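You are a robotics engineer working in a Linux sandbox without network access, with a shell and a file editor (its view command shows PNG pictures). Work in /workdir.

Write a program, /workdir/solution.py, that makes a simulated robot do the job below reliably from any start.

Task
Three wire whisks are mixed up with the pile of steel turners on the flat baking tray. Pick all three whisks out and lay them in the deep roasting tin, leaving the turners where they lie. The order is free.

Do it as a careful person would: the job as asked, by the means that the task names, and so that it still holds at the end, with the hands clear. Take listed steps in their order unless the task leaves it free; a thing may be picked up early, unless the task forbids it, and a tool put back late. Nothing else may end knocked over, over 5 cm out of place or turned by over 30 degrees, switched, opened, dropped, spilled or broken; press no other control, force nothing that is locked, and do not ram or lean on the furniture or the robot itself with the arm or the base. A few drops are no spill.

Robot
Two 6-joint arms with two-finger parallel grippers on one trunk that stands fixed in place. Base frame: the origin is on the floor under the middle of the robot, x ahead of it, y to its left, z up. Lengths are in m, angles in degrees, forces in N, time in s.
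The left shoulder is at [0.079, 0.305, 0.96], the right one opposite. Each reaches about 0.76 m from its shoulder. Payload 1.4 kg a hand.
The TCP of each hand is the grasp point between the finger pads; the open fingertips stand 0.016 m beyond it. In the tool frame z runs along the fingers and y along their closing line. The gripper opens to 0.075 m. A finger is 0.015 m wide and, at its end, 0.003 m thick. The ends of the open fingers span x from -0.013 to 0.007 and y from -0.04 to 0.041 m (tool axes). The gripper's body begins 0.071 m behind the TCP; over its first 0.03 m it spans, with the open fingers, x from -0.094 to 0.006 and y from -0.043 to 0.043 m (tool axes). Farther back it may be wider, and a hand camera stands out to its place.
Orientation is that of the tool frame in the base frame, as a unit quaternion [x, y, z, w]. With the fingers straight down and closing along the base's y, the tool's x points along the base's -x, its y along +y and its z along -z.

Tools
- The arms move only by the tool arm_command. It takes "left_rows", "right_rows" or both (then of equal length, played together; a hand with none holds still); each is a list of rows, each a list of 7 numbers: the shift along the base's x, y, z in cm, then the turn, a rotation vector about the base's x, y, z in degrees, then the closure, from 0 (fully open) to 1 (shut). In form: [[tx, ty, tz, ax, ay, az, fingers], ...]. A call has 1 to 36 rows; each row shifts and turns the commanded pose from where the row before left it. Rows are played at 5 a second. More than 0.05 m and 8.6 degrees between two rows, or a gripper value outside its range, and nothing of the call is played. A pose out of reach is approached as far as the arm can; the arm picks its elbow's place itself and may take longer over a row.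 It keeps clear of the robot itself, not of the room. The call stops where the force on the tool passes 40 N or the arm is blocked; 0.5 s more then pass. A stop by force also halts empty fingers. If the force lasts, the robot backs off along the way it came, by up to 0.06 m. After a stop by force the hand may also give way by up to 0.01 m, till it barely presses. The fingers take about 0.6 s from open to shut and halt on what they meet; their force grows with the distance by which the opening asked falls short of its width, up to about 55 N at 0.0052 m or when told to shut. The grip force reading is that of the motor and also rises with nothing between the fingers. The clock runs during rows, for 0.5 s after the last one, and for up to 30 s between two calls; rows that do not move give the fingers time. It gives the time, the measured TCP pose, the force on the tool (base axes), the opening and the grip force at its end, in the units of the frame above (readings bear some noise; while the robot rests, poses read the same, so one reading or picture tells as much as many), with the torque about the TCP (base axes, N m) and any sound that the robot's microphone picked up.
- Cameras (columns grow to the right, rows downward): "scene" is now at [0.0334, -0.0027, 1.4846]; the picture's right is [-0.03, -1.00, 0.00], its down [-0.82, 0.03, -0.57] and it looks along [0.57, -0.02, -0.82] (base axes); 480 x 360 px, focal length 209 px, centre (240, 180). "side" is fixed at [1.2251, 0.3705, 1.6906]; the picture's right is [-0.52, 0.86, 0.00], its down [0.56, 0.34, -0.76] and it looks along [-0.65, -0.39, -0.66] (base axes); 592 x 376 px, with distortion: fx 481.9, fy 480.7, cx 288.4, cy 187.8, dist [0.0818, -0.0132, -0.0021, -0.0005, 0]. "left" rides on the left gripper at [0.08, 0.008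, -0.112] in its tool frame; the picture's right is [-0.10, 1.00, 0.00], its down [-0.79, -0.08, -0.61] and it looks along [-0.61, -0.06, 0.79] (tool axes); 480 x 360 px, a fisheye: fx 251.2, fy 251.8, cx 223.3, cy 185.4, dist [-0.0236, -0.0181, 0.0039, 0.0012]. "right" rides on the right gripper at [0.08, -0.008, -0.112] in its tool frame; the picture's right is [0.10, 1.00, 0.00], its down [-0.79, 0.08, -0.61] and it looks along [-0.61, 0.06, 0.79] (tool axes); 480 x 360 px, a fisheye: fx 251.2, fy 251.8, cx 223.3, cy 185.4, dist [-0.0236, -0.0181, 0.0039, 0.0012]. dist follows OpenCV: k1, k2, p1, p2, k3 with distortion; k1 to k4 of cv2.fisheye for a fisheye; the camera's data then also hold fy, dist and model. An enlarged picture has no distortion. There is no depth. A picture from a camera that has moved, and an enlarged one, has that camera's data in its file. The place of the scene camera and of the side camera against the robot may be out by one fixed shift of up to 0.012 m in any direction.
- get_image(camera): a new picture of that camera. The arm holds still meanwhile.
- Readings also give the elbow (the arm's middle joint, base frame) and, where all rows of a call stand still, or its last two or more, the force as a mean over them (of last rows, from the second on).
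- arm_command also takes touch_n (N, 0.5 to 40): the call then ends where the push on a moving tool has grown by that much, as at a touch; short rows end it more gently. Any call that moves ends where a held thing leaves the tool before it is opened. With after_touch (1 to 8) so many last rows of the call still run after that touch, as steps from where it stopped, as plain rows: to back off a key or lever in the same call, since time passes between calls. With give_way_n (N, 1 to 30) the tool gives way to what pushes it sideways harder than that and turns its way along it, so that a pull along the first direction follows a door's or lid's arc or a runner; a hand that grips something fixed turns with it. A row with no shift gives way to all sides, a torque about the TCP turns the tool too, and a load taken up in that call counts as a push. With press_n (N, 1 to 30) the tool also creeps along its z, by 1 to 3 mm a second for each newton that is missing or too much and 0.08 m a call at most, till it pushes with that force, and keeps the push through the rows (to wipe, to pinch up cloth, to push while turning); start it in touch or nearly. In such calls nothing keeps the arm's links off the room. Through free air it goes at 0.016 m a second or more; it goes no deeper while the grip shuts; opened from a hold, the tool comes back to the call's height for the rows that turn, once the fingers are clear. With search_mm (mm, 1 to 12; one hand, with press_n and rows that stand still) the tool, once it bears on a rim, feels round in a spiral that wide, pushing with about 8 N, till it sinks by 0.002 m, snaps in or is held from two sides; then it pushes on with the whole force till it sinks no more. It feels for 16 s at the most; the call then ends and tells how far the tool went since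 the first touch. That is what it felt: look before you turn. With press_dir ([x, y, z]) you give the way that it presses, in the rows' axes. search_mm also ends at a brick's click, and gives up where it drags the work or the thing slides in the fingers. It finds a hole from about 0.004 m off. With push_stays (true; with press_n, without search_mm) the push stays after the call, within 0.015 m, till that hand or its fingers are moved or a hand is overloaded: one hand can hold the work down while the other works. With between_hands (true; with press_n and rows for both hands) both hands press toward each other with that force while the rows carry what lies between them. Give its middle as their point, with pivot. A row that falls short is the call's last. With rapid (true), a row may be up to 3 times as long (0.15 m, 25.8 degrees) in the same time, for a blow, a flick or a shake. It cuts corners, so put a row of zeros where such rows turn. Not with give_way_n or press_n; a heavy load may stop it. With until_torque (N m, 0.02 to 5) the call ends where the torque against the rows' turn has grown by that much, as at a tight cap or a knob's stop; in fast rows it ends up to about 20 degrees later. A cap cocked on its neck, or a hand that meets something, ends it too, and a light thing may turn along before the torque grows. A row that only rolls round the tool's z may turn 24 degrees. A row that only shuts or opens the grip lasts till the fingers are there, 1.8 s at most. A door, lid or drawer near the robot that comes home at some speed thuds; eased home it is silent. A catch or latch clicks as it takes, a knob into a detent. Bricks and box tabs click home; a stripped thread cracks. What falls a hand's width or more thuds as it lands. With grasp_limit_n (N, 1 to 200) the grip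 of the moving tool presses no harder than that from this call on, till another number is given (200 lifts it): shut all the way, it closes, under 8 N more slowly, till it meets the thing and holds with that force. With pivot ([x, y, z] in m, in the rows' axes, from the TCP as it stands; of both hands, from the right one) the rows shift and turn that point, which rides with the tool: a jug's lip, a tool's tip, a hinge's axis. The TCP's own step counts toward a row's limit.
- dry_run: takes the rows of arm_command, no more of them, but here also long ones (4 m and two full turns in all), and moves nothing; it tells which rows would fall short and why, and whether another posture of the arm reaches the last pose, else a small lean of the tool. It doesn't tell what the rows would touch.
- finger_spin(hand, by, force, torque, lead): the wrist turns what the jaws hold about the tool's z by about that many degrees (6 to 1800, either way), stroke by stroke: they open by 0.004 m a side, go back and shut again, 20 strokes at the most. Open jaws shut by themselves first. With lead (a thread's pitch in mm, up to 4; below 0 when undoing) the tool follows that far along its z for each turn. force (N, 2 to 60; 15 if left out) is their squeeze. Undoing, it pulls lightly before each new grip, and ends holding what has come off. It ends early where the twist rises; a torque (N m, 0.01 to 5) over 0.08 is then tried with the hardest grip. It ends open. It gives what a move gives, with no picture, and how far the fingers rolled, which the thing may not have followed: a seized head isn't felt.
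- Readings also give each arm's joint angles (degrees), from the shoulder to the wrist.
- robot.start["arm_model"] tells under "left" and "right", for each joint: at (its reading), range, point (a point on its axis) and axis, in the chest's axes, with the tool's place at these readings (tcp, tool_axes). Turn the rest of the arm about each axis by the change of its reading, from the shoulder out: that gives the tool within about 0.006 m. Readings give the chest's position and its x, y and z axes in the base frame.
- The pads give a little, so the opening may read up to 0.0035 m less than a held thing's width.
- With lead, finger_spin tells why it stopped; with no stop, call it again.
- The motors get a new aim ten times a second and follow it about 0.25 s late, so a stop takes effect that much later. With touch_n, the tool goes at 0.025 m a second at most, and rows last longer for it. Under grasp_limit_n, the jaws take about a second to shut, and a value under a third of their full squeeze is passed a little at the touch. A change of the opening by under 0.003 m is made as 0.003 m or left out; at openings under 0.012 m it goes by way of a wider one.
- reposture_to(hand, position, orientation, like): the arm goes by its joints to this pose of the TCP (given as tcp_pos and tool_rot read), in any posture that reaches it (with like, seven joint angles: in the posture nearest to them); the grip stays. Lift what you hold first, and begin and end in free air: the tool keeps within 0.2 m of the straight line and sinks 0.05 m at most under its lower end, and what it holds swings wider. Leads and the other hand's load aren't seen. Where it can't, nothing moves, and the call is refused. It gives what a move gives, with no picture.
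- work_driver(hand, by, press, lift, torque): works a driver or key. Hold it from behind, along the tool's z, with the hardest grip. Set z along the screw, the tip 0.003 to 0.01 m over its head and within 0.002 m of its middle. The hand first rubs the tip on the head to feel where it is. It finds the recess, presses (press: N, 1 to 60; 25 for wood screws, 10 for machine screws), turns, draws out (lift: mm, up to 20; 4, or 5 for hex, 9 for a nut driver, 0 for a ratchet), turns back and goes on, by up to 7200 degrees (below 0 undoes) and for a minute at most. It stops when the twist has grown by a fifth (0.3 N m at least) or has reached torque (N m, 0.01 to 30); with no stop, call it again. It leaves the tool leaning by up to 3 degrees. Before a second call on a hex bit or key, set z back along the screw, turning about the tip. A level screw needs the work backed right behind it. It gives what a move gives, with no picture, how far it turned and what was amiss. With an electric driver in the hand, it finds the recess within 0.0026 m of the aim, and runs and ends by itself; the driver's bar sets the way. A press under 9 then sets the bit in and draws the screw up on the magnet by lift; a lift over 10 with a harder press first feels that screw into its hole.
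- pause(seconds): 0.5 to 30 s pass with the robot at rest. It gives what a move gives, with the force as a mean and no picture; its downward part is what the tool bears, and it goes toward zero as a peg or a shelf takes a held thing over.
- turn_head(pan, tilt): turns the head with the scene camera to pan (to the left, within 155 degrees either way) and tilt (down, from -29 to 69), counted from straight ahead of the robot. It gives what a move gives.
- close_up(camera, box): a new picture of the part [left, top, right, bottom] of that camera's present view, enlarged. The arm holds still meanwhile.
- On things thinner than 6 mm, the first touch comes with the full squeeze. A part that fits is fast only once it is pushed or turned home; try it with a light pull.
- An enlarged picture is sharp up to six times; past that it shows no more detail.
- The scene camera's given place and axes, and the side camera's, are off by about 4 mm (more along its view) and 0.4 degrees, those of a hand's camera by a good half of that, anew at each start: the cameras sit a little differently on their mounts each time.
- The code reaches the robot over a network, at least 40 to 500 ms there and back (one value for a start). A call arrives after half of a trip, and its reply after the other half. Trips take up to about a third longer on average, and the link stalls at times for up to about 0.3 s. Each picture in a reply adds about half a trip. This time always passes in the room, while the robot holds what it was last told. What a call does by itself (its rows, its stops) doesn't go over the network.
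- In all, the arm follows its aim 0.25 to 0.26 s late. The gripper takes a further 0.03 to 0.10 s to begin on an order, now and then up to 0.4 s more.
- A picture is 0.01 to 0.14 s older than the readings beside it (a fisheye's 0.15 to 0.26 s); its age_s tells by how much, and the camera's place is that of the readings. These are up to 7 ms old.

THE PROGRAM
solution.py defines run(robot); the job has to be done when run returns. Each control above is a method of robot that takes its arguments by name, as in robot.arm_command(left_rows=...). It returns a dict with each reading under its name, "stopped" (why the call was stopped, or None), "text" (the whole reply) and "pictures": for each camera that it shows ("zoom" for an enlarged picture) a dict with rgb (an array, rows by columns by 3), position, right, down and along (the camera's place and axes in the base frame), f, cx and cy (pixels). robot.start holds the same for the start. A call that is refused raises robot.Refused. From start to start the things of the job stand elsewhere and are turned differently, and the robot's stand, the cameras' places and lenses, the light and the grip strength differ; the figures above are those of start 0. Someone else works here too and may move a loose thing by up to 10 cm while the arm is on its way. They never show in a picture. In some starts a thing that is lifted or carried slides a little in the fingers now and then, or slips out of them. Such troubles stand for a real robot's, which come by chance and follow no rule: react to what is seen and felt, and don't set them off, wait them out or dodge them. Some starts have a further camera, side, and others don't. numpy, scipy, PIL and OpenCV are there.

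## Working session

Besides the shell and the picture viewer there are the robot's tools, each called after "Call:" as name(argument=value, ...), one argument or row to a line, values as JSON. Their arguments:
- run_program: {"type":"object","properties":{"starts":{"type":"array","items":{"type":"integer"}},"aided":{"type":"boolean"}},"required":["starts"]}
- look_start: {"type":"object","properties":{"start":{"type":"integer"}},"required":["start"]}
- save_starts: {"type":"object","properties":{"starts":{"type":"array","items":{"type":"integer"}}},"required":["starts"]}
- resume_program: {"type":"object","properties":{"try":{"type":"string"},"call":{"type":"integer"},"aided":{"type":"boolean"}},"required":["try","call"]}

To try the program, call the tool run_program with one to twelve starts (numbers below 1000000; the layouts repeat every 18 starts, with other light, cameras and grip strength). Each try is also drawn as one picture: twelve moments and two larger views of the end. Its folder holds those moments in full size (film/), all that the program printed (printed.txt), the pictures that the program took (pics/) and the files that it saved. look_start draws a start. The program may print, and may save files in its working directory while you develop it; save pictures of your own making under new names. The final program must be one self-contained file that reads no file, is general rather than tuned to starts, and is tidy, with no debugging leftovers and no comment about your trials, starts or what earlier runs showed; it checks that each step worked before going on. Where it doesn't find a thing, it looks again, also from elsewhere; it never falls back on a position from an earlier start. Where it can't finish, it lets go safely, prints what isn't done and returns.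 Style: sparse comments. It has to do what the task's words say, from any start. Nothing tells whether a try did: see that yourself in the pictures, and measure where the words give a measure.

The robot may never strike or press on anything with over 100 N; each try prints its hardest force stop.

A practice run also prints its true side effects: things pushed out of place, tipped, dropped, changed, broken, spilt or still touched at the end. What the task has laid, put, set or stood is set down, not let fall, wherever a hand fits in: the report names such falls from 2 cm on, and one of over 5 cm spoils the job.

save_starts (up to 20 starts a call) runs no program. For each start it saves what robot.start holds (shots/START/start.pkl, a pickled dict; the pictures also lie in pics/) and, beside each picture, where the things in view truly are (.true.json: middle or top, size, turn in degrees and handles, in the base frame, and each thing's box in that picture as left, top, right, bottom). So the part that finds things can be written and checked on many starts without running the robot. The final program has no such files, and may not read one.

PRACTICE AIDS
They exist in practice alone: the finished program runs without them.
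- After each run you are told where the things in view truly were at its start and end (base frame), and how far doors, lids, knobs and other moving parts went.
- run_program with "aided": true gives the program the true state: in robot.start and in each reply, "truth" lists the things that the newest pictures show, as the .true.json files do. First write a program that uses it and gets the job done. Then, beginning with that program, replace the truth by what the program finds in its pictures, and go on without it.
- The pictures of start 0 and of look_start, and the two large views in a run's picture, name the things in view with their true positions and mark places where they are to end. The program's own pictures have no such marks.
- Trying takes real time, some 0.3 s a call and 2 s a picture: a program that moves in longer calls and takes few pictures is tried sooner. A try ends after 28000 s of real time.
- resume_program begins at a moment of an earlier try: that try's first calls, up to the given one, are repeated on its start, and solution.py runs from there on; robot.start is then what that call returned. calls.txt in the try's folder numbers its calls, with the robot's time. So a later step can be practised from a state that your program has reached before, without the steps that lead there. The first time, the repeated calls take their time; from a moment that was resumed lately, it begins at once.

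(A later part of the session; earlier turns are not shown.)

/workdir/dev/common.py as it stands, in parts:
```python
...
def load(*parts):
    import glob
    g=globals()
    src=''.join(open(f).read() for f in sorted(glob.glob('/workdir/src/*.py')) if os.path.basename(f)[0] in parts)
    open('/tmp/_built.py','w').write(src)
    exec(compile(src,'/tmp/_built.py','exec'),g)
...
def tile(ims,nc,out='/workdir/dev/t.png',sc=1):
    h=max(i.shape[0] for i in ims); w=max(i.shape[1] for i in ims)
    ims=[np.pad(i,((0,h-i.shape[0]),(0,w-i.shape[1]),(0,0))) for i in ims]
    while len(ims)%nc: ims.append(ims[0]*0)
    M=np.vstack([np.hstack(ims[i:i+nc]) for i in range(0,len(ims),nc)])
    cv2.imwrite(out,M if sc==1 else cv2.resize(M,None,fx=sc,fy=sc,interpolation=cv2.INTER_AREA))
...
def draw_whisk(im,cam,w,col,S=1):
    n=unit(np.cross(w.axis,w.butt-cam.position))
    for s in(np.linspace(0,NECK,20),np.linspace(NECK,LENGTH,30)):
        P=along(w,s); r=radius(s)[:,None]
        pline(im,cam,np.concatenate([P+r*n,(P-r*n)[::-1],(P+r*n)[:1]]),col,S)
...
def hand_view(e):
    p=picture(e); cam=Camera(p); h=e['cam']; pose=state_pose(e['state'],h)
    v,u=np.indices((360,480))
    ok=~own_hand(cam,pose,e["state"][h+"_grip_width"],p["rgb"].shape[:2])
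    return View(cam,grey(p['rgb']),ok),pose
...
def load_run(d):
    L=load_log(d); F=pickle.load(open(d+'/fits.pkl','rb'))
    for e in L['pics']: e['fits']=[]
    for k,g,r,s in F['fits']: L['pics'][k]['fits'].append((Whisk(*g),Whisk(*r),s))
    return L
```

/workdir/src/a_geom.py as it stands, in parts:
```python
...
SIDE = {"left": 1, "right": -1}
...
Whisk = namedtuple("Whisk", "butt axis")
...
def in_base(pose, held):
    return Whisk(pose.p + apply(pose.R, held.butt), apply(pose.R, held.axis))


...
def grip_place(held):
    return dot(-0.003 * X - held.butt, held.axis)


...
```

```bash
cd /workdir && cat src/d_arms.py src/e_job.py
```

```text
# ---------------------------------------------------------------- arms

class Arms:
    def __init__(self, robot):
        self.robot = robot
        self.reading = robot.start
        self.aim = {hand: self.pose(hand) for hand in SIDE}
        self.closure = dict.fromkeys(SIDE, 0.0)

    def pose(self, hand):
        R = Rotation.from_quat(self.reading[hand + "_tool_rot"]).as_matrix()
        return Pose(np.array(self.reading[hand + "_tcp_pos"]), R)

    def trail(self, hand):
        """How far the soft joints leave the hand off its aim."""
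        return self.pose(hand).p - self.aim[hand].p

    def opening(self, hand):
        return self.reading[hand + "_grip_width"]

    def points(self, hand):
        return hand_points(self.pose(hand), self.opening(hand))

    def play(self, stops, **options):
        """Take each hand through its list of poses, one a row."""
        count = max(map(len, stops.values()))
        for first in range(0, count, 36):
            rows, trail = {}, {hand: self.trail(hand) for hand in stops}
            for hand, poses in stops.items():
                rows[hand + "_rows"] = []
                for i in range(first, min(first + 36, count)):
                    last, pose = self.aim[hand], poses[min(i, len(poses) - 1)]
                    row = [*100 * (pose.p - last.p), *np.degrees(rotvec(pose.R @ last.R.T)), self.closure[hand]]
                    rows[hand + "_rows"].append([float(value) for value in row])
                    self.aim[hand] = pose
            self.reading = self.robot.arm_command(**rows, **options)
            if self.reading["stopped"]:
                self.aim.update({hand: self.pose(hand) for hand in stops})
                raise Setback(self.reading["stopped"])
            if any("out of reach" in key for key in self.reading):
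                self.aim.update({hand: Pose(self.pose(hand).p - trail[hand], self.pose(hand).R) for hand in stops})
                if all(alike(self.aim[hand], poses[-1], 0.025, 12) for hand, poses in stops.items()):
                    return
                raise Setback("the arm does not reach its place")

    def follow(self, paths, pace=1.0, **options):
        stops = {}
        for hand, path in paths.items():
            turns = norm(rotvec(path.R[1:] @ np.swapaxes(path.R[:-1], 1, 2)))
            rows = np.r_[0, np.cumsum(np.maximum(norm(np.diff(path.p, axis=0)) / 0.025, turns / np.radians(5)))]
            t = np.linspace(0, 1, int(rows[-1] / pace) + 2)[1:]
            index = np.searchsorted(rows, rows[-1] * t * t * (3 - 2 * t))
            index[-1] = len(rows) - 1
            stops[hand] = [pick_out(path, i) for i in index]
        self.play(stops, **options)

    def line(self, hand, goal):
        start, t = self.aim[hand], np.linspace(0, 1, 200)[:, None]
        return Pose(start.p + t * (goal.p - start.p), from_rotvec(t * rotvec(goal.R @ start.R.T)) @ start.R)

    def move(self, hand, goal, pace=0.6, **options):
        self.follow({hand: self.line(hand, goal)}, pace, **options)

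    def corrected(self, hand, goal):
        """The aim that brings the hand to goal if it goes on trailing its aim as it does now."""
        return Pose(goal.p - np.clip(self.trail(hand), -0.018, 0.018), self.aim[hand].R @ self.pose(hand).R.T @ goal.R)

    def reach(self, hand, goal, tries):
        for k in range(tries):
            aim = self.corrected(hand, goal)
            if joint_slack(inverse(hand, aim)) < 1:
                aim = goal
            self.move(hand, aim, 0.4)
            if norm(self.pose(hand).p - goal.p) < 0.004 + 0.001 * k:
                return

    def prepare(self, hand, opening):
        """The fingers go to this opening during the next move."""
        self.closure[hand] = float(np.clip(1 - opening / FULL_OPENING, 0, 1))

    def set_opening(self, hand, opening):
        self.prepare(hand, opening)
        self.play({hand: [self.aim[hand]] * 3})

    def ease(self, hand):
        """Stop pressing on what is under the hand."""
        excess = over(self.trail(hand)[2], 0.007)
        if excess > 0.002:
            self.play({hand: [Pose(self.aim[hand].p + excess * Z, self.aim[hand].R)]})


def raised(hand, pose):
    """The pose high over a hand's place, with the fingers leaning away from the robot as far as that needs."""
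    across = turn(2, inverse(hand, pose)[0]) @ Y
    poses = Pose(np.r_[pose.p[:2], max(pose.p[2], 1.0)], from_rotvec(np.outer(np.radians([0, -15, -30, -45]), across)) @ pose.R)
    return Pose(poses.p, poses.R[strain(hand, poses).argmin()])


def parked(hand):
    return forward(hand, np.radians([80 * SIDE[hand], -5, 85, 70, 0, 0]))


# ---------------------------------------------------------------- looking

WORKSPACE = (0.26, -0.7), (1.02, 0.74)
HEAD_TURNS = (0, 52), (20, 48), (-20, 48)
PAN_SEEN, WHISK_SEEN, WHISK_SEEN_CLOSE, HANDLE_SEEN = 0.72, 1.7, 1.0, 0.85


class Eyes:
    def __init__(self, robot, arms):
        self.robot, self.arms = robot, arms

    def from_head(self, low, high):
        whole = self.robot.get_image(camera="scene")["pictures"]["scene"]
        region = np.stack(grid(*np.linspace(low, high, 25).T, [FLOOR + 0.02]), -1)
        return View(*enlarged(self.robot, "scene", whole, region, 800))

    def from_hand(self, hand, whisk):
        whole = self.robot.get_image(camera=hand)["pictures"][hand]
        size = np.array(whole["rgb"].shape[1::-1])
        uv = Camera(whole).project(spine(whisk, np.linspace(-0.025, LENGTH + 0.025, 12)))
        uv = np.clip(uv, size / 2 - 165, size / 2 + 165)
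        box = np.clip([uv.min(0) - 15, uv.max(0) + 15], 0, size)
        picture = self.robot.close_up(camera=hand, box=box.ravel().tolist())["pictures"]["zoom"]
        camera, values = Camera(picture), grey(picture["rgb"])
        return View(camera, values, ~own_hand(camera, self.arms.pose(hand), self.arms.opening(hand), values.shape))

    def survey(self, before):
        """The pans and the whisks, with the head turned other ways while something is missing."""
        tin, tray, found = None, None, []
        for pan, tilt in HEAD_TURNS:
            self.robot.turn_head(pan=pan, tilt=tilt)
            view = self.from_head(*WORKSPACE)
            tin = tin or next((p for p, score in find_pans(view, TIN_SIZE, *WORKSPACE) if score > PAN_SEEN), None)
            tray = tray or next((p for p, score in find_pans(view, TRAY_SIZE, *WORKSPACE) if score > PAN_SEEN
                                 and not (tin and outside(tin, np.array([p.x, p.y, 0])) < 0.08)), None)
            fits = [fit_whisk(view, guess, Z, [0.012, 0.005, 0.004, 0.04, 0.06], [0.05, 0.03, 0.01, 0.2, 0.1])
                    for guess in before + whisk_candidates(view, *WORKSPACE, FLOOR + 0.026, 12)]
            found = distinct(found + [fit for fit in fits if fit[1] > WHISK_SEEN])[:WHISKS]
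            if tin and tray and len(found) == WHISKS:
                break
        if pan != HEAD_TURNS[0][0]:
            self.robot.turn_head(pan=HEAD_TURNS[0][0], tilt=HEAD_TURNS[0][1])

        def age(fit):
            return next((k for k, known in enumerate(before) if apart(known, fit[0]) < 0.04), WHISKS), fit[1]

        scene = Scene(tin, tray, [])
        for whisk, _ in sorted(found, key=age):
            scene.whisks.append(laid_down(scene, view.camera, whisk))
        return scene

    def find_tin(self, tin):
        low, high = np.array([tin.x, tin.y]) - 0.36, np.array([tin.x, tin.y]) + 0.36
        view = self.from_head(np.maximum(low, WORKSPACE[0]), np.minimum(high, WORKSPACE[1]))
        stayed = fit_pan(view, tin)
        moved = next(((p, score) for p, score in find_pans(view, TIN_SIZE, low, high)
                      if np.hypot(p.x - tin.x, p.y - tin.y) < 0.14), stayed)
        return moved[0] if moved[1] > stayed[1] + 0.03 else tin

    def find_lying(self, hand, under, expected):
        """The whisk below a hand, if it is still about where it was."""
        view, middle = self.from_hand(hand, expected), along(expected, BALANCE)
        guesses = [expected] + whisk_candidates(view, middle[:2] - 0.3, middle[:2] + 0.3, middle[2], 5)
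        fits = [fit_whisk(view, guess, Z, [0.012, 0.01, 0.001, 0.06, 0.04], [0.05, 0.05, 0.001, 0.3, 0.04]) for guess in guesses]
        for whisk, score in distinct(fits):
            if score > WHISK_SEEN_CLOSE and apart(whisk, expected) < 0.05:
                whisk = laid_down(under, view.camera, whisk)
                # Lengthwise this camera is the less exact one, so a small shift is mostly its own error.
                shift = dot(along(whisk, BALANCE) - middle, whisk.axis)
                return Whisk(along(whisk, -0.6 * shift * (abs(shift) < 0.025)), whisk.axis)
        raise Setback("the whisk is not where it was")

    def centre_on(self, hand, expected):
        """A close look that corrects a lying whisk sideways only."""
        whisk, score = fit_whisk(self.from_hand(hand, expected), expected, Z, [0.004, 0.006, 0.001, 0.03, 0.03], [0.01, 0.03, 0.001, 0.2, 0.04])
        if score < WHISK_SEEN_CLOSE or apart(whisk, expected) > 0.025:
            raise Setback("the whisk has moved")
        across = frame(expected.axis, Z)[:, 1]
        axis = unit(expected.axis + across * dot(whisk.axis, across))
        return Whisk(along(expected, BALANCE) + across * dot(along(whisk, BALANCE) - along(expected, BALANCE), across) - BALANCE * axis, axis)

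    def find_offered(self, hand, giver, expected):
        """The whisk in the other hand; it can only have shifted in the plane between that hand's fingers."""
        view, normal = self.from_hand(hand, expected), self.arms.pose(giver).R[:, 1]
        fits = [fit_whisk(view, Whisk(along(expected, s), expected.axis), normal, [0.012, 0.012, 0.002, 0.1, 0.02],
                          [0.03, 0.04, 0.002, 0.3, 0.02]) for s in (-0.015, 0, 0.015)]
        whisk, score = distinct(fits)[0]
        return whisk if score > HANDLE_SEEN else expected


def laid_down(scene, camera, whisk):
    """A whisk moved along the camera's lines of sight to the height at which it must rest."""
    places = np.array([0.02, BALANCE, 0.2])
    rays = spine(whisk, places) - camera.position
    for _ in range(2):
        height, slope = scene.let_down(whisk)
        near, middle, far = camera.position + rays * ((height + slope * (places - BALANCE) - camera.position[2]) / rays[:, 2])[:, None]
        whisk = Whisk(middle - BALANCE * unit(far - near), unit(far - near))
    return whisk


# ---------------------------------------------------------------- the job

ROUNDS = 9
HANDLE_WIDTH = (0.011, 0.028)


class Job:
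    def __init__(self, robot):
        self.robot = robot
        self.arms = Arms(robot)
        self.eyes = Eyes(robot, self.arms)
        self.scene = Scene(None, None, [])
        self.held = dict.fromkeys(SIDE)
        self.laid = 0
        self.failures = []

    def holding(self, hand):
        return self.held[hand] is not None and self.arms.opening(hand) > 0.004

    def check_grip(self, hand):
        if not self.holding(hand):
            raise Setback("the whisk has slipped out")

    def obstacles(self, hand):
        """The other hand with its load."""
        other = OTHER[hand]
        load = [spine(in_base(self.arms.pose(other), self.held[other]), SPINE)] if self.holding(other) else []
        return np.concatenate([self.arms.points(other)] + load)

    def route(self, hand, goal):
        held = self.held[hand] if self.holding(hand) else None
        path = plan_route(self.scene, hand, self.arms.aim[hand], goal, held, self.obstacles(hand))
        self.arms.follow({hand: path}, 1.0 if held is None else 0.8)

    def clear_the_view(self):
        arms, t = self.arms, np.linspace(0, 1, 200)[:, None]
        arms.follow({hand: arms.line(hand, raised(hand, aim)) for hand, aim in arms.aim.items()})
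        arms.follow({hand: forward(hand, (1 - t) * inverse(hand, aim) + t * inverse(hand, parked(hand)))
                     for hand, aim in arms.aim.items()})

    def choose(self, whisks):
        """The easiest pick among whisks that no other lies on."""
        picks = []
        for whisk in whisks:
            covered = any(rests_on(later, whisk).any() for later in self.scene.split(whisk)[1])
            for hand in SIDE:
                pick = plan_pick(self.scene, whisk, hand, self.failures)
                if pick.cost < IMPOSSIBLE:
                    picks.append((pick.cost + 30 * covered + min(plan_place(self.scene.without(whisk), hand, pick.held).cost, HANDOVER_COST + 3), pick))
        return min(picks, key=lambda entry: entry[0])[1] if picks else None

    def hover(self, pick):
        """Bring the hand over a whisk and plan the grip again from what its camera sees."""
        hand = pick.hand
        self.arms.prepare(hand, PICK_OPENING)
        for _ in range(3):
            above = backed(pick.pose, APPROACH)
            lookout = Pose(above.p + 0.02 * pick.held.axis[0] * -pick.pose.R[:, 0], above.R)
            self.route(hand, lookout if joint_slack(inverse(hand, lookout)) > 3 else above)
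            whisk = self.eyes.find_lying(hand, self.scene.split(pick.whisk)[0], pick.whisk)
            self.scene.whisks = [whisk if w is pick.whisk else w for w in self.scene.whisks]
            last, pick = pick, plan_pick(self.scene, whisk, hand, self.failures)
            if pick.cost >= IMPOSSIBLE:
                break
            if apart(whisk, last.whisk) < 0.025:
                pose = tool_pose(whisk, last.held, last.roll)
                return last._replace(whisk=whisk, pose=pose) if strain(hand, pose) < IMPOSSIBLE else pick
        raise Setback("there is no good grip on the whisk")

    def take_up(self, pick):
        arms, hand = self.arms, pick.hand
        self.failures.append(pick.pose)
        pick = self.hover(pick)
        arms.move(hand, arms.corrected(hand, backed(pick.pose, 0.045)))
        pose = tool_pose(self.eyes.centre_on(hand, pick.whisk), pick.held, pick.roll)
        arms.reach(hand, pose, 2)
        arms.set_opening(hand, 0)
        if not HANDLE_WIDTH[0] < arms.opening(hand) < HANDLE_WIDTH[1]:
            raise Setback("the fingers did not close on the handle")
        self.held[hand], self.scene = pick.held, self.scene.without(pick.whisk)
        arms.move(hand, plan_lift(hand, pose))
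        self.check_grip(hand)
        self.failures.pop()

    def hand_over(self, giver, handover):
        arms, taker = self.arms, OTHER[giver]
        self.route(giver, handover.giver_pose)
        self.check_grip(giver)
        whisk = in_base(arms.pose(giver), self.held[giver])
        arms.prepare(taker, PASS_OPENING)
        self.route(taker, backed(tool_pose(whisk, handover.taken, handover.roll), 0.08))
        for distance in (0.045, 0):
            self.check_grip(giver)
            whisk = self.eyes.find_offered(taker, giver, whisk)
            taken = clear_of_giver(handover.taken, self.held[giver], in_tool(arms.pose(giver), whisk))
            arms.reach(taker, backed(tool_pose(whisk, taken, handover.roll), distance), 1 if distance else 3)
        arms.set_opening(taker, 0)
        if not HANDLE_WIDTH[0] < arms.opening(taker) < HANDLE_WIDTH[1]:
            raise Setback("the second hand did not close on the handle")
        self.held[taker] = taken
        self.withdraw(giver)
        self.check_grip(taker)

    def withdraw(self, hand):
        """Open a hand that bears nothing, draw it back and park it."""
        arms = self.arms
        self.held[hand] = None
        if arms.opening(hand) < RELEASE_OPENING - 0.003:
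            arms.set_opening(hand, RELEASE_OPENING)
        if norm(arms.aim[hand].p - parked(hand).p) < 0.03:
            return
        ways = [backed(arms.aim[hand], distance) for distance in (0.08, 0.06, 0.04, 0.02)]
        back = next((way for way in ways if joint_slack(inverse(hand, way)) > 2), None)
        if back:
            arms.move(hand, back)
        self.route(hand, parked(hand))
        if norm(arms.trail(hand)) > 0.015:
            arms.aim[hand] = arms.pose(hand)

    def set_down(self, hand, place):
        arms = self.arms
        arms.move(hand, Pose(0.75 * place.pose.p + 0.25 * place.above.p, place.pose.R))
        self.check_grip(hand)
        arms.reach(hand, place.pose, 1)
        self.check_grip(hand)
        if arms.pose(hand).p[2] > place.pose.p[2] + 0.02:
            arms.move(hand, place.above)
            raise Setback("something is in the way of the whisk")
        arms.ease(hand)
        self.held[hand] = None
        self.laid += self.scene.in_tin(place.whisk)
        self.scene.whisks.append(place.whisk)
        arms.set_opening(hand, RELEASE_OPENING)

    def deliver(self, hand):
        """Lay the whisk in the tin, by way of the other hand where that is much easier."""
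        passed = 0
        for _ in range(4):
            place = plan_place(self.scene, hand, self.held[hand])
            if place.cost > HANDOVER_COST + 2 and passed < 2:
                handover = plan_handover(self.scene, hand, self.held[hand])
                if handover.cost + HANDOVER_COST < min(place.cost, IMPOSSIBLE):
                    self.hand_over(hand, handover)
                    hand, passed = OTHER[hand], passed + 1
                    place = plan_place(self.scene, hand, self.held[hand])
            if place.cost >= IMPOSSIBLE:
                raise Setback("the tin is out of reach")
            self.route(hand, place.above)
            self.check_grip(hand)
            tin = self.eyes.find_tin(self.scene.tin)
            if tin is self.scene.tin:
                self.set_down(hand, place)
                self.withdraw(hand)
                return
            self.scene = self.scene.with_tin_at(tin)
        raise Setback("the tin does not stay in its place")

    def put_away(self, hand):
        """Set down a whisk that cannot be delivered: in the tin if the hand gets there, or else on the tray."""
        plans = [plan_place] + [plan_put_back] * bool(self.scene.tray)
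        place = min((plan(self.scene, hand, self.held[hand]) for plan in plans), key=lambda p: p.cost)
        if place.cost >= IMPOSSIBLE:
            raise Setback("there is no place for the whisk")
        self.route(hand, place.above)
        self.set_down(hand, place)

    def lower_in_place(self, hand):
        """The last resort: straight down until the whisk bears on something."""
        aim = self.arms.aim[hand]
        self.held[hand] = None
        self.arms.move(hand, Pose(np.r_[aim.p[:2], TURNERS + 0.008], aim.R), 0.3, touch_n=8)

    def recover(self):
        """Bring both hands back empty, without letting a whisk fall."""
        bearer = next((hand for hand in SIDE if self.holding(hand)), None)
        for hand in sorted(SIDE, key=lambda hand: hand == bearer):
            for step in (self.put_away, self.put_away, self.lower_in_place) * (hand == bearer):
                if self.holding(hand):
                    self.attempt(step, hand)
            any(self.attempt(self.withdraw, hand) for _ in range(3))

    def attempt(self, step, *arguments):
        try:
            step(*arguments)
            return True
        except (Setback, self.robot.Refused) as setback:
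            print(f"Setback: {setback}.")
            return False

    def transfer(self, pick):
        self.take_up(pick)
        self.deliver(pick.hand)

    def run(self):
        if not any(self.attempt(self.clear_the_view) for _ in range(2)):
            print("Not done: the arms could not be moved clear; no whisk was moved.")
            return
        for round_ in range(ROUNDS + 1):
            self.scene = self.eyes.survey(self.scene.whisks)
            if not self.scene.tin:
                print("Not done: the roasting tin was not found.")
                return
            inside = [w for w in self.scene.whisks if self.scene.in_tin(w)]
            self.laid = min(self.laid, len(inside))
            # A whisk that fell into the tin is taken up again and laid properly.
            todo = [w for w in self.scene.whisks if not self.scene.in_tin(w)] + inside[self.laid:]
            pick = self.choose(todo) if round_ < ROUNDS else None
            if pick is None:
                break
            if not self.attempt(self.transfer, pick):
                self.recover()
        missing = WHISKS - len(inside)
        print(f"Not done: {missing} of the whisks not seen in the tin." if missing else "Done: all three whisks lie in the tin.")


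def run(robot):
    Job(robot).run()
```

```bash
cd /workdir && cat dev/common.py dev/recorder.py dev/debug.py dev/e_grips.py dev/sub.py; ls runs/013_start19 runs/013_start19/pics | head -60
```

```text
import json,os,pickle,time,sys
def load(*parts):
    import glob
    g=globals()
    src=''.join(open(f).read() for f in sorted(glob.glob('/workdir/src/*.py')) if os.path.basename(f)[0] in parts)
    open('/tmp/_built.py','w').write(src)
    exec(compile(src,'/tmp/_built.py','exec'),g)
def true_whisk(t):
    tilt=np.radians(t['tilt']); a=heading(np.radians(t['yaw']),tilt); c=np.array(t['centre'])
    return Whisk(c-a*LENGTH/2,a)
def true_scene(T):
    tin=[t for t in T if t['name']=='sheet']; tray=[t for t in T if t['name']=='baking tray']
    return Scene(Pan(*tin[0]['top'][:2],np.radians(tin[0]['yaw']),TIN_SIZE) if tin else None,Pan(*tray[0]['centre'][:2],np.radians(tray[0]['yaw']),TRAY_SIZE) if tray else None,[true_whisk(t) for t in T if t['name']=='whisk'])
def load_mosaic(d):
    c,g,m=pickle.load(open(d+'/mosaic.pkl','rb')); cam=Camera.__new__(Camera); cam.__dict__=c
    L=pickle.load(open(d+'/log.pkl','rb'))
    return cam,g.astype(np.float32),m,true_scene(L['pics'][-1]['truth']+[t for t in L['start_truth'] if t['name']=='baking tray'])
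def load_log(d):
    import glob
    L=pickle.load(open(d+'/log.pkl','rb'))
    F=[f for f in sorted(glob.glob(d+'/pics/*.png')) if not os.path.basename(f).startswith('000')]
    F.sort(key=lambda f:int(os.path.basename(f).split('_')[0]))
    assert len(F)==len(L['pics']),(len(F),len(L['pics']))
    for e,f in zip(L['pics'],F): e['file']=f
    return L
def picture(e): return dict(e['pic'],rgb=cv2.imread(e['file'])[:,:,::-1])
def show(g): return cv2.cvtColor(np.clip((g/20)**2-8,0,255).astype(np.uint8),cv2.COLOR_GRAY2BGR)
def tile(ims,nc,out='/workdir/dev/t.png',sc=1):
    h=max(i.shape[0] for i in ims); w=max(i.shape[1] for i in ims)
    ims=[np.pad(i,((0,h-i.shape[0]),(0,w-i.shape[1]),(0,0))) for i in ims]
    while len(ims)%nc: ims.append(ims[0]*0)
    M=np.vstack([np.hstack(ims[i:i+nc]) for i in range(0,len(ims),nc)])
    cv2.imwrite(out,M if sc==1 else cv2.resize(M,None,fx=sc,fy=sc,interpolation=cv2.INTER_AREA))
def pline(im,cam,P,col,S=1):
    cv2.polylines(im,[np.round(((cam.project(P)+.5)*S-.5)*16).clip(-1e6,1e6).astype(np.int32)],False,col,1,cv2.LINE_AA,4)
def draw_whisk(im,cam,w,col,S=1):
    n=unit(np.cross(w.axis,w.butt-cam.position))
    for s in(np.linspace(0,NECK,20),np.linspace(NECK,LENGTH,30)):
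        P=along(w,s); r=radius(s)[:,None]
        pline(im,cam,np.concatenate([P+r*n,(P-r*n)[::-1],(P+r*n)[:1]]),col,S)
def draw_pan(im,cam,pan,col,S=1):
    a,b,h=pan.size; P=np.array([[1,1],[1,-1],[-1,-1],[-1,1],[1,1]])*[a/2,b/2]
    P=np.concatenate([np.linspace(p,q,20) for p,q in zip(P,P[1:])])
    pline(im,cam,from_pan(pan,np.c_[P,np.full(len(P),TABLE+h)]),col,S)

def state_pose(st,h): return Pose(np.array(st[h+'_tcp_pos']),Rotation.from_quat(st[h+'_tool_rot']).as_matrix())
def hand_view(e):
    p=picture(e); cam=Camera(p); h=e['cam']; pose=state_pose(e['state'],h)
    v,u=np.indices((360,480))
    ok=~own_hand(cam,pose,e["state"][h+"_grip_width"],p["rgb"].shape[:2])
    return View(cam,grey(p['rgb']),ok),pose
def cue_str(v,f): return ' '.join('%2d'%(x[0]*100) for x in whisk_cues(v,Whisk(f.butt[None],f.axis[None])).values())

def load_run(d):
    L=load_log(d); F=pickle.load(open(d+'/fits.pkl','rb'))
    for e in L['pics']: e['fits']=[]
    for k,g,r,s in F['fits']: L['pics'][k]['fits'].append((Whisk(*g),Whisk(*r),s))
    return L
import pickle
class Recorder:
    def __init__(s,robot):
        s._r=robot; s.start=robot.start; s.Refused=robot.Refused; s.log=[]; s.tag=''; s.guess=None; s.n=0; s.state=None; s.moves=[]
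    def __getattr__(s,name):
        f=getattr(s._r,name)
        def call(**kw):
            r=f(**kw); s.n+=1
            if 'left_tcp_pos' in r: s.state={k:v for k,v in r.items() if k not in('pictures','truth')}; s.moves.append((s.n,name,kw,s.state,r.get('truth')))
            for cam,pic in r.get('pictures',{}).items():
                s.log.append(dict(n=s.n,tag=s.tag,cam=kw.get('camera',cam),box=kw.get('box'),zoom=cam=='zoom',pic={k:v for k,v in pic.items() if k!='rgb'},truth=r.get('truth'),state=s.state,guess=None if s.guess is None else tuple(s.guess)))
            return r
        return call
    def save(s): pickle.dump(dict(pics=s.log,moves=s.moves,start_truth=s.start.get('truth')),open('log.pkl','wb'))
import pickle,time,traceback
_LOG=dict(fits=[],events=[])
_ctx=dict(view=None,n=0,job=None)
def _say(*a):
    j=_ctx['job']; _LOG['events'].append('t%.0f c%d '%(j.arms.reading['t'],j.robot.n)+' '.join(str(x) for x in a))
def _w(w): return '(%.3f %.3f %.3f y%.0f t%.0f)'%(*along(w,.146),np.degrees(np.arctan2(w.axis[1],w.axis[0])),np.degrees(np.arcsin(w.axis[2])))
def _truth(j,near=None):
    T=j.robot.log[-1]['truth'] if j.robot.log else None
    if not T: return ''
    W=[t for t in T if t['name']=='whisk']
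    if near is not None and W: W=[min(W,key=lambda t:norm(np.array(t['centre'])-along(near,.146)))]
    return 'TRUE '+' '.join('(%.3f %.3f %.3f y%.0f)'%(*t['centre'],t['yaw']) for t in W)
_fw=fit_whisk
def fit_whisk(view,guess,up,spread,trust):
    r=_fw(view,guess,up,spread,trust); _LOG['fits'].append((len(_ctx['job'].robot.log)-1,tuple(guess),tuple(r[0]),r[1])); return r
def _wrap(cls,name,after):
    f=getattr(cls,name)
    def g(self,*a,**k):
        n0=len(_LOG['fits']); _ctx['job'].robot.tag=name if cls is Eyes else _ctx['job'].robot.tag
        try: r=f(self,*a,**k)
        except Setback as e:
            _say(name,'RAISED',e,[round(float(x[3]),2) for x in _LOG['fits'][n0:]]); raise
        after(self,r,[x for x in _LOG['fits'][n0:]],*a); return r
    setattr(cls,name,g)
def _sc(F,k=4): return [round(float(s),2) for w,s in distinct([(Whisk(*f[2]),f[3]) for f in F])[:k]]
_wrap(Eyes,'survey',lambda s,r,F,*a:_say('survey tin',r.tin and np.round(r.tin[:3],3),'tray',r.tray and np.round(r.tray[:3],3),*map(_w,r.whisks),_sc(F,5),_truth(_ctx['job'])))
_wrap(Eyes,'find_tin',lambda s,r,F,t:_say('tin','same' if r is t else np.round(r[:3],3)))
_wrap(Eyes,'find_lying',lambda s,r,F,h,u,e:_say('lying',h,_w(r),'d%.0f'%(1000*apart(r,e)),_sc(F),_truth(_ctx['job'],r)))
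_wrap(Eyes,'centre_on',lambda s,r,F,h,e:_say('centre',_w(r),'d%.0f'%(1000*apart(r,e)),_sc(F)))
_wrap(Eyes,'find_offered',lambda s,r,F,h,g,e:_say('offered',_w(r),'exp',_w(e),'s%.3f'%grip_place(in_tool(s.arms.pose(g),r)),_sc(F),_truth(_ctx['job'],r)))
_wrap(Arms,'reach',lambda s,r,F,h,g,*a:_say('reach',h,((s.pose(h).p-g.p)*1000).round(0),'lag',((s.pose(h).p-s.aim[h].p)*1000).round(0),'F',s.reading[h+'_wrist_force']))
_wrap(Arms,'set_opening',lambda s,r,F,h,o:_say('grip',h,o,s.opening(h),'F',s.reading[h+'_wrist_force']))
_wrap(Job,'choose',lambda s,r,F,W:_say('choose',r and (r.hand,round(float(r.cost),1),_w(r.whisk),'s%.3f'%grip_place(r.held),'ax',r.held.axis.round(2).tolist(),'roll%.0f'%np.degrees(r.roll))))
def _inhand(s,h,tag):
    if s.holding(h): _say(tag,h,'w',s.arms.opening(h),'believed',_w(in_base(s.arms.pose(h),s.held[h])))
_wrap(Job,'route',lambda s,r,F,h,g:_inhand(s,h,'routed'))
_wrap(Job,'set_down',lambda s,r,F,h,p:_say('set down',h,'cost%.1f'%p.cost,_w(p.whisk)))
_wrap(Job,'hand_over',lambda s,r,F,h,p:_say('handed over cost%.1f'%p.cost,'taken s%.3f'%grip_place(p.taken),p.taken.axis.round(2),'roll%.0f'%np.degrees(p.roll)))
_wrap(Job,'recover',lambda s,r,F:_say('recovered'))
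_att=Job.attempt
def _attempt(self,step,*a):
    ok=_att(self,step,*a)
    if not ok: _say('FAILED',step.__name__,self.arms.reading['stopped'])
    return ok
Job.attempt=_attempt
def run(robot):
    rec=Recorder(robot); _ctx['job']=j=Job(rec)
    try: j.run()
    finally:
        rec.save(); pickle.dump(_LOG,open('fits.pkl','wb')); open('events.txt','w').write('\n'.join(_LOG['events'])+'\n')
def run(robot):
    rec=Recorder(robot); _ctx['job']=j=Job(rec); A=j.arms; rng=np.random.default_rng(int(abs(robot.start['left_tcp_pos'][0])*1e4)); G=[]
    def look(h,held):
        rec.tag='held'; rec.guess=held; rec.close_up(camera=h,box=[75,0,375,335]); rec.guess=None
    try:
        j.clear_the_view(); j.scene=j.eyes.survey([])
        for k in range(9):
            rec.tag='x'; T=rec.get_image(camera='scene')['truth']; W=[t for t in T if t['name']=='whisk']
            t=W[rng.integers(len(W))]; a=heading(np.radians(t['yaw']),np.radians(5)); w=Whisk(np.array(t['centre'])-a*LENGTH/2,a)
            if w.axis[1]>0: continue
            for _ in range(200):
                h=rng.choice(['left','left','right']); s=rng.choice([.028,.04,.06,.08,.093,.1,.11]); lean=np.radians(rng.choice([-25,-15,0,15,25,35,45])); facing=rng.choice([-1,-1,-1,1]); roll=np.radians(rng.choice([0,10,20,30,-10]))
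                held=hold(s,lean,facing,0.002); pose=tool_pose(w,held,roll)
                if strain(h,pose,backed(pose,.08))<2 and hand_points(pose,.05)[:,2].min()>0.869: break
            else: continue
            try:
                A.prepare(h,.05); j.route(h,backed(pose,.08)); A.move(h,backed(pose,.03)); A.reach(h,pose,2); A.set_opening(h,0)
                if A.opening(h)>.01:
                    look(h,held); A.move(h,Pose(pose.p+.04*Z,pose.R)); look(h,held); A.reach(h,Pose(pose.p+.002*Z,pose.R),1)
            except Setback as e: print(e)
            j.attempt(j.withdraw,h)
    finally:
        rec.save(); pickle.dump(_LOG,open('fits.pkl','wb')); open('events.txt','w').write('\n'.join(_LOG['events'])+'\n')
def sub(f,a,b):
    f='/workdir/src/'+[x for x in __import__('os').listdir('/workdir/src') if x.startswith(f)][0]
    s=open(f).read(); assert s.count(a)==1,(f,a,s.count(a)); open(f,'w').write(s.replace(a,b))
runs/013_start19:
calls.txt
events.txt
film
film.png
fits.pkl
log.pkl
pics
printed.txt
solution.py

runs/013_start19/pics:
000_left.json
000_left.png
000_right.json
000_right.png
000_scene.json
000_scene.png
000_side.json
000_side.png
005_scene.json
005_scene.png
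006_zoom.json
006_zoom.png
007_zoom.json
007_zoom.png
008_zoom.json
008_zoom.png
009_zoom.json
009_zoom.png
010_zoom.json
010_zoom.png
011_zoom.json
011_zoom.png
012_zoom.json
012_zoom.png
013_zoom.json
013_zoom.png
014_zoom.json
014_zoom.png
015_zoom.json
015_zoom.png
016_scene.json
016_scene.png
017_scene.json
017_scene.png
018_scene.json
018_scene.png
019_scene.json
019_scene.png
020_scene.json
020_scene.png
026_zoom.json
026_zoom.png
029_zoom.json
029_zoom.png
035_scene.json
035_scene.png
041_zoom.json
041_zoom.png
```

```bash
cd /workdir && cat dev/t9.py dev/t10.py dev/t8.py dev/t6.py
```

```text
exec(open('/workdir/dev/common.py').read()); load('a','b','c')
ims=[];Ls={}
for a in sys.argv[1:]:
    d,n=a.split(':'); L=Ls[d]=Ls.get(d) or load_run('runs/'+d)
    for i,e in enumerate(L['pics']):
        if e['n']==int(n) and e['cam'] in SIDE:
            v,pose=hand_view(e); im=(255*(cv2.imread(e['file'])/255)**.75).astype(np.uint8)
            if e['fits']:
                draw_whisk(im,v.camera,e['fits'][0][0],(0,0,255))
                draw_whisk(im,v.camera,e['fits'][0][1],(255,255,0))
                f,s=distinct([(r,s) for g,r,s in e['fits']])[0]; draw_whisk(im,v.camera,f,(0,255,0))
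                print(n,'%.2f'%s,cue_str(v,f),'f',v.camera.focal[0])
            cv2.putText(im,a,(5,470),0,.5,(0,255,255),1); ims.append(im)
tile(ims,3)
exec(open('/workdir/dev/common.py').read()); load('a','b','c')
tag=sys.argv[1]; ims=[]
for a in sys.argv[2:]:
    d,ks=a.split(':'); L=load_run('runs/'+d); E=[e for e in L['pics'] if e['tag']==tag and e['cam'] in SIDE and e['zoom']]
    for k in map(int,ks.split(',')):
        e=E[k]; v,pose=hand_view(e); im=(255*(cv2.imread(e['file'])/255)**.75).astype(np.uint8)
        f,s=distinct([(r,s) for g,r,s in e['fits']])[0]
        W=[t for t in e['truth'] if t['name']=='whisk']; t=min(W,key=lambda t:norm(np.array(t['centre'])-along(f,.146)))
        w=true_whisk(dict(t,tilt=5,yaw=t['yaw']+0.5)); draw_whisk(im,v.camera,w,(0,255,255)); draw_whisk(im,v.camera,f,(0,255,0))
        cv2.putText(im,'%s %d'%(d,e['n']),(5,470),0,.5,(0,255,255),1); ims.append(im)
tile(ims,4)
exec(open('/workdir/dev/common.py').read()); load('a','b','c')
L=pickle.load(open('runs/'+sys.argv[1]+'/log.pkl','rb'))
a,b=int(sys.argv[2]),int(sys.argv[3])
for n,name,kw,st,T in L['moves']:
    if a<=n<=b:
        hs=[h for h in SIDE if h+'_rows' in kw]
        print(n,name,'t%.1f'%st['t'],[(h,len(kw[h+'_rows']),np.round(np.sum(kw[h+'_rows'],0)[:3],1).tolist(),st[h+'_tcp_pos'],st[h+'_wrist_force'],st[h+'_grip_width'],st[h+'_joint angles']) for h in hs])
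        if len(sys.argv)>4: print(st['text'][:1500]); print([k for k in st if 'reach' in k])
exec(open('/workdir/dev/common.py').read()); load('a','b','c','d','e')
import glob
for st in range(18):
    if st==6: continue
    sc=true_scene(json.load(open(f'shots/{st}/pics/000_scene.true.json'))['things'])
    if not sc.tin or not sc.tray: print(st,'incomplete'); continue
    W=sc.whisks; sc.whisks=[]
    for w in W:
        h,sl=sc.let_down(w); a=heading(np.arctan2(w.axis[1],w.axis[0]),np.arctan(sl)); m=along(w,BALANCE); m[2]=h
        sc.whisks.append(Whisk(m-BALANCE*a,a))
    j=Job.__new__(Job); j.scene=sc; j.failures=[]; out=[]
    for k in range(len(W)):
        p=j.choose([w for w in j.scene.whisks if not j.scene.in_tin(w)]); j.scene=j.scene.without(p.whisk)
        pl=plan_place(j.scene,p.hand,p.held); ho=plan_handover(j.scene,p.hand,p.held); pb=plan_put_back(j.scene,p.hand,p.held)
        s='%s%.1f s%.2f f%d z%.3f pb%.0f dir%.0f ho%.0f'%(p.hand[0],p.cost,grip_place(p.held),np.sign(p.held.axis[0]),p.pose.p[2],pb.cost,pl.cost,ho.cost)
        if ho.cost+HANDOVER_COST<pl.cost: pl=plan_place(j.scene,OTHER[p.hand],ho.taken); s+=' H s%.3f f%d'%(grip_place(ho.taken),np.sign(ho.taken.axis[0]))
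        j.scene.whisks.append(pl.whisk); out.append(s)
    print(st,' | '.join(out))
```

```bash
cd /workdir && cat > dev/t11.py <<'E'
exec(open('/workdir/dev/common.py').read()); load('a','b','c')
ims=[]
for d in sys.argv[1:]:
    L=load_run('runs/'+d); E=[e for e in L['pics'] if e['tag']=='held' and e['cam'] in SIDE and e['zoom']]
    for e in E[1::2]:
        v,pose=hand_view(e); im=(255*(cv2.imread(e['file'])/255)**.75).astype(np.uint8)
        g=Whisk(*e['guess']); w=in_base(pose,g)
        draw_whisk(im,v.camera,w,(0,0,255))
        cs,_=cv2.findContours((v.usable>0).astype(np.uint8),cv2.RETR_LIST,cv2.CHAIN_APPROX_NONE); cv2.drawContours(im,cs,-1,(255,128,0),1)
        cv2.putText(im,'%s %d %s s%.3f l%.0f f%d w%.3f'%(d[4:],e['n'],e['cam'][0],grip_place(g),np.degrees(np.arcsin(g.axis[2])),np.sign(g.axis[0]),e['state'][e['cam']+'_grip_width']),(5,470),0,.5,(0,255,255),1); ims.append(im)
print(len(ims))
tile(ims[:12],4)
E
python3 dev/t11.py 013_start19 013_start21 013_start41
```

```text
16
```

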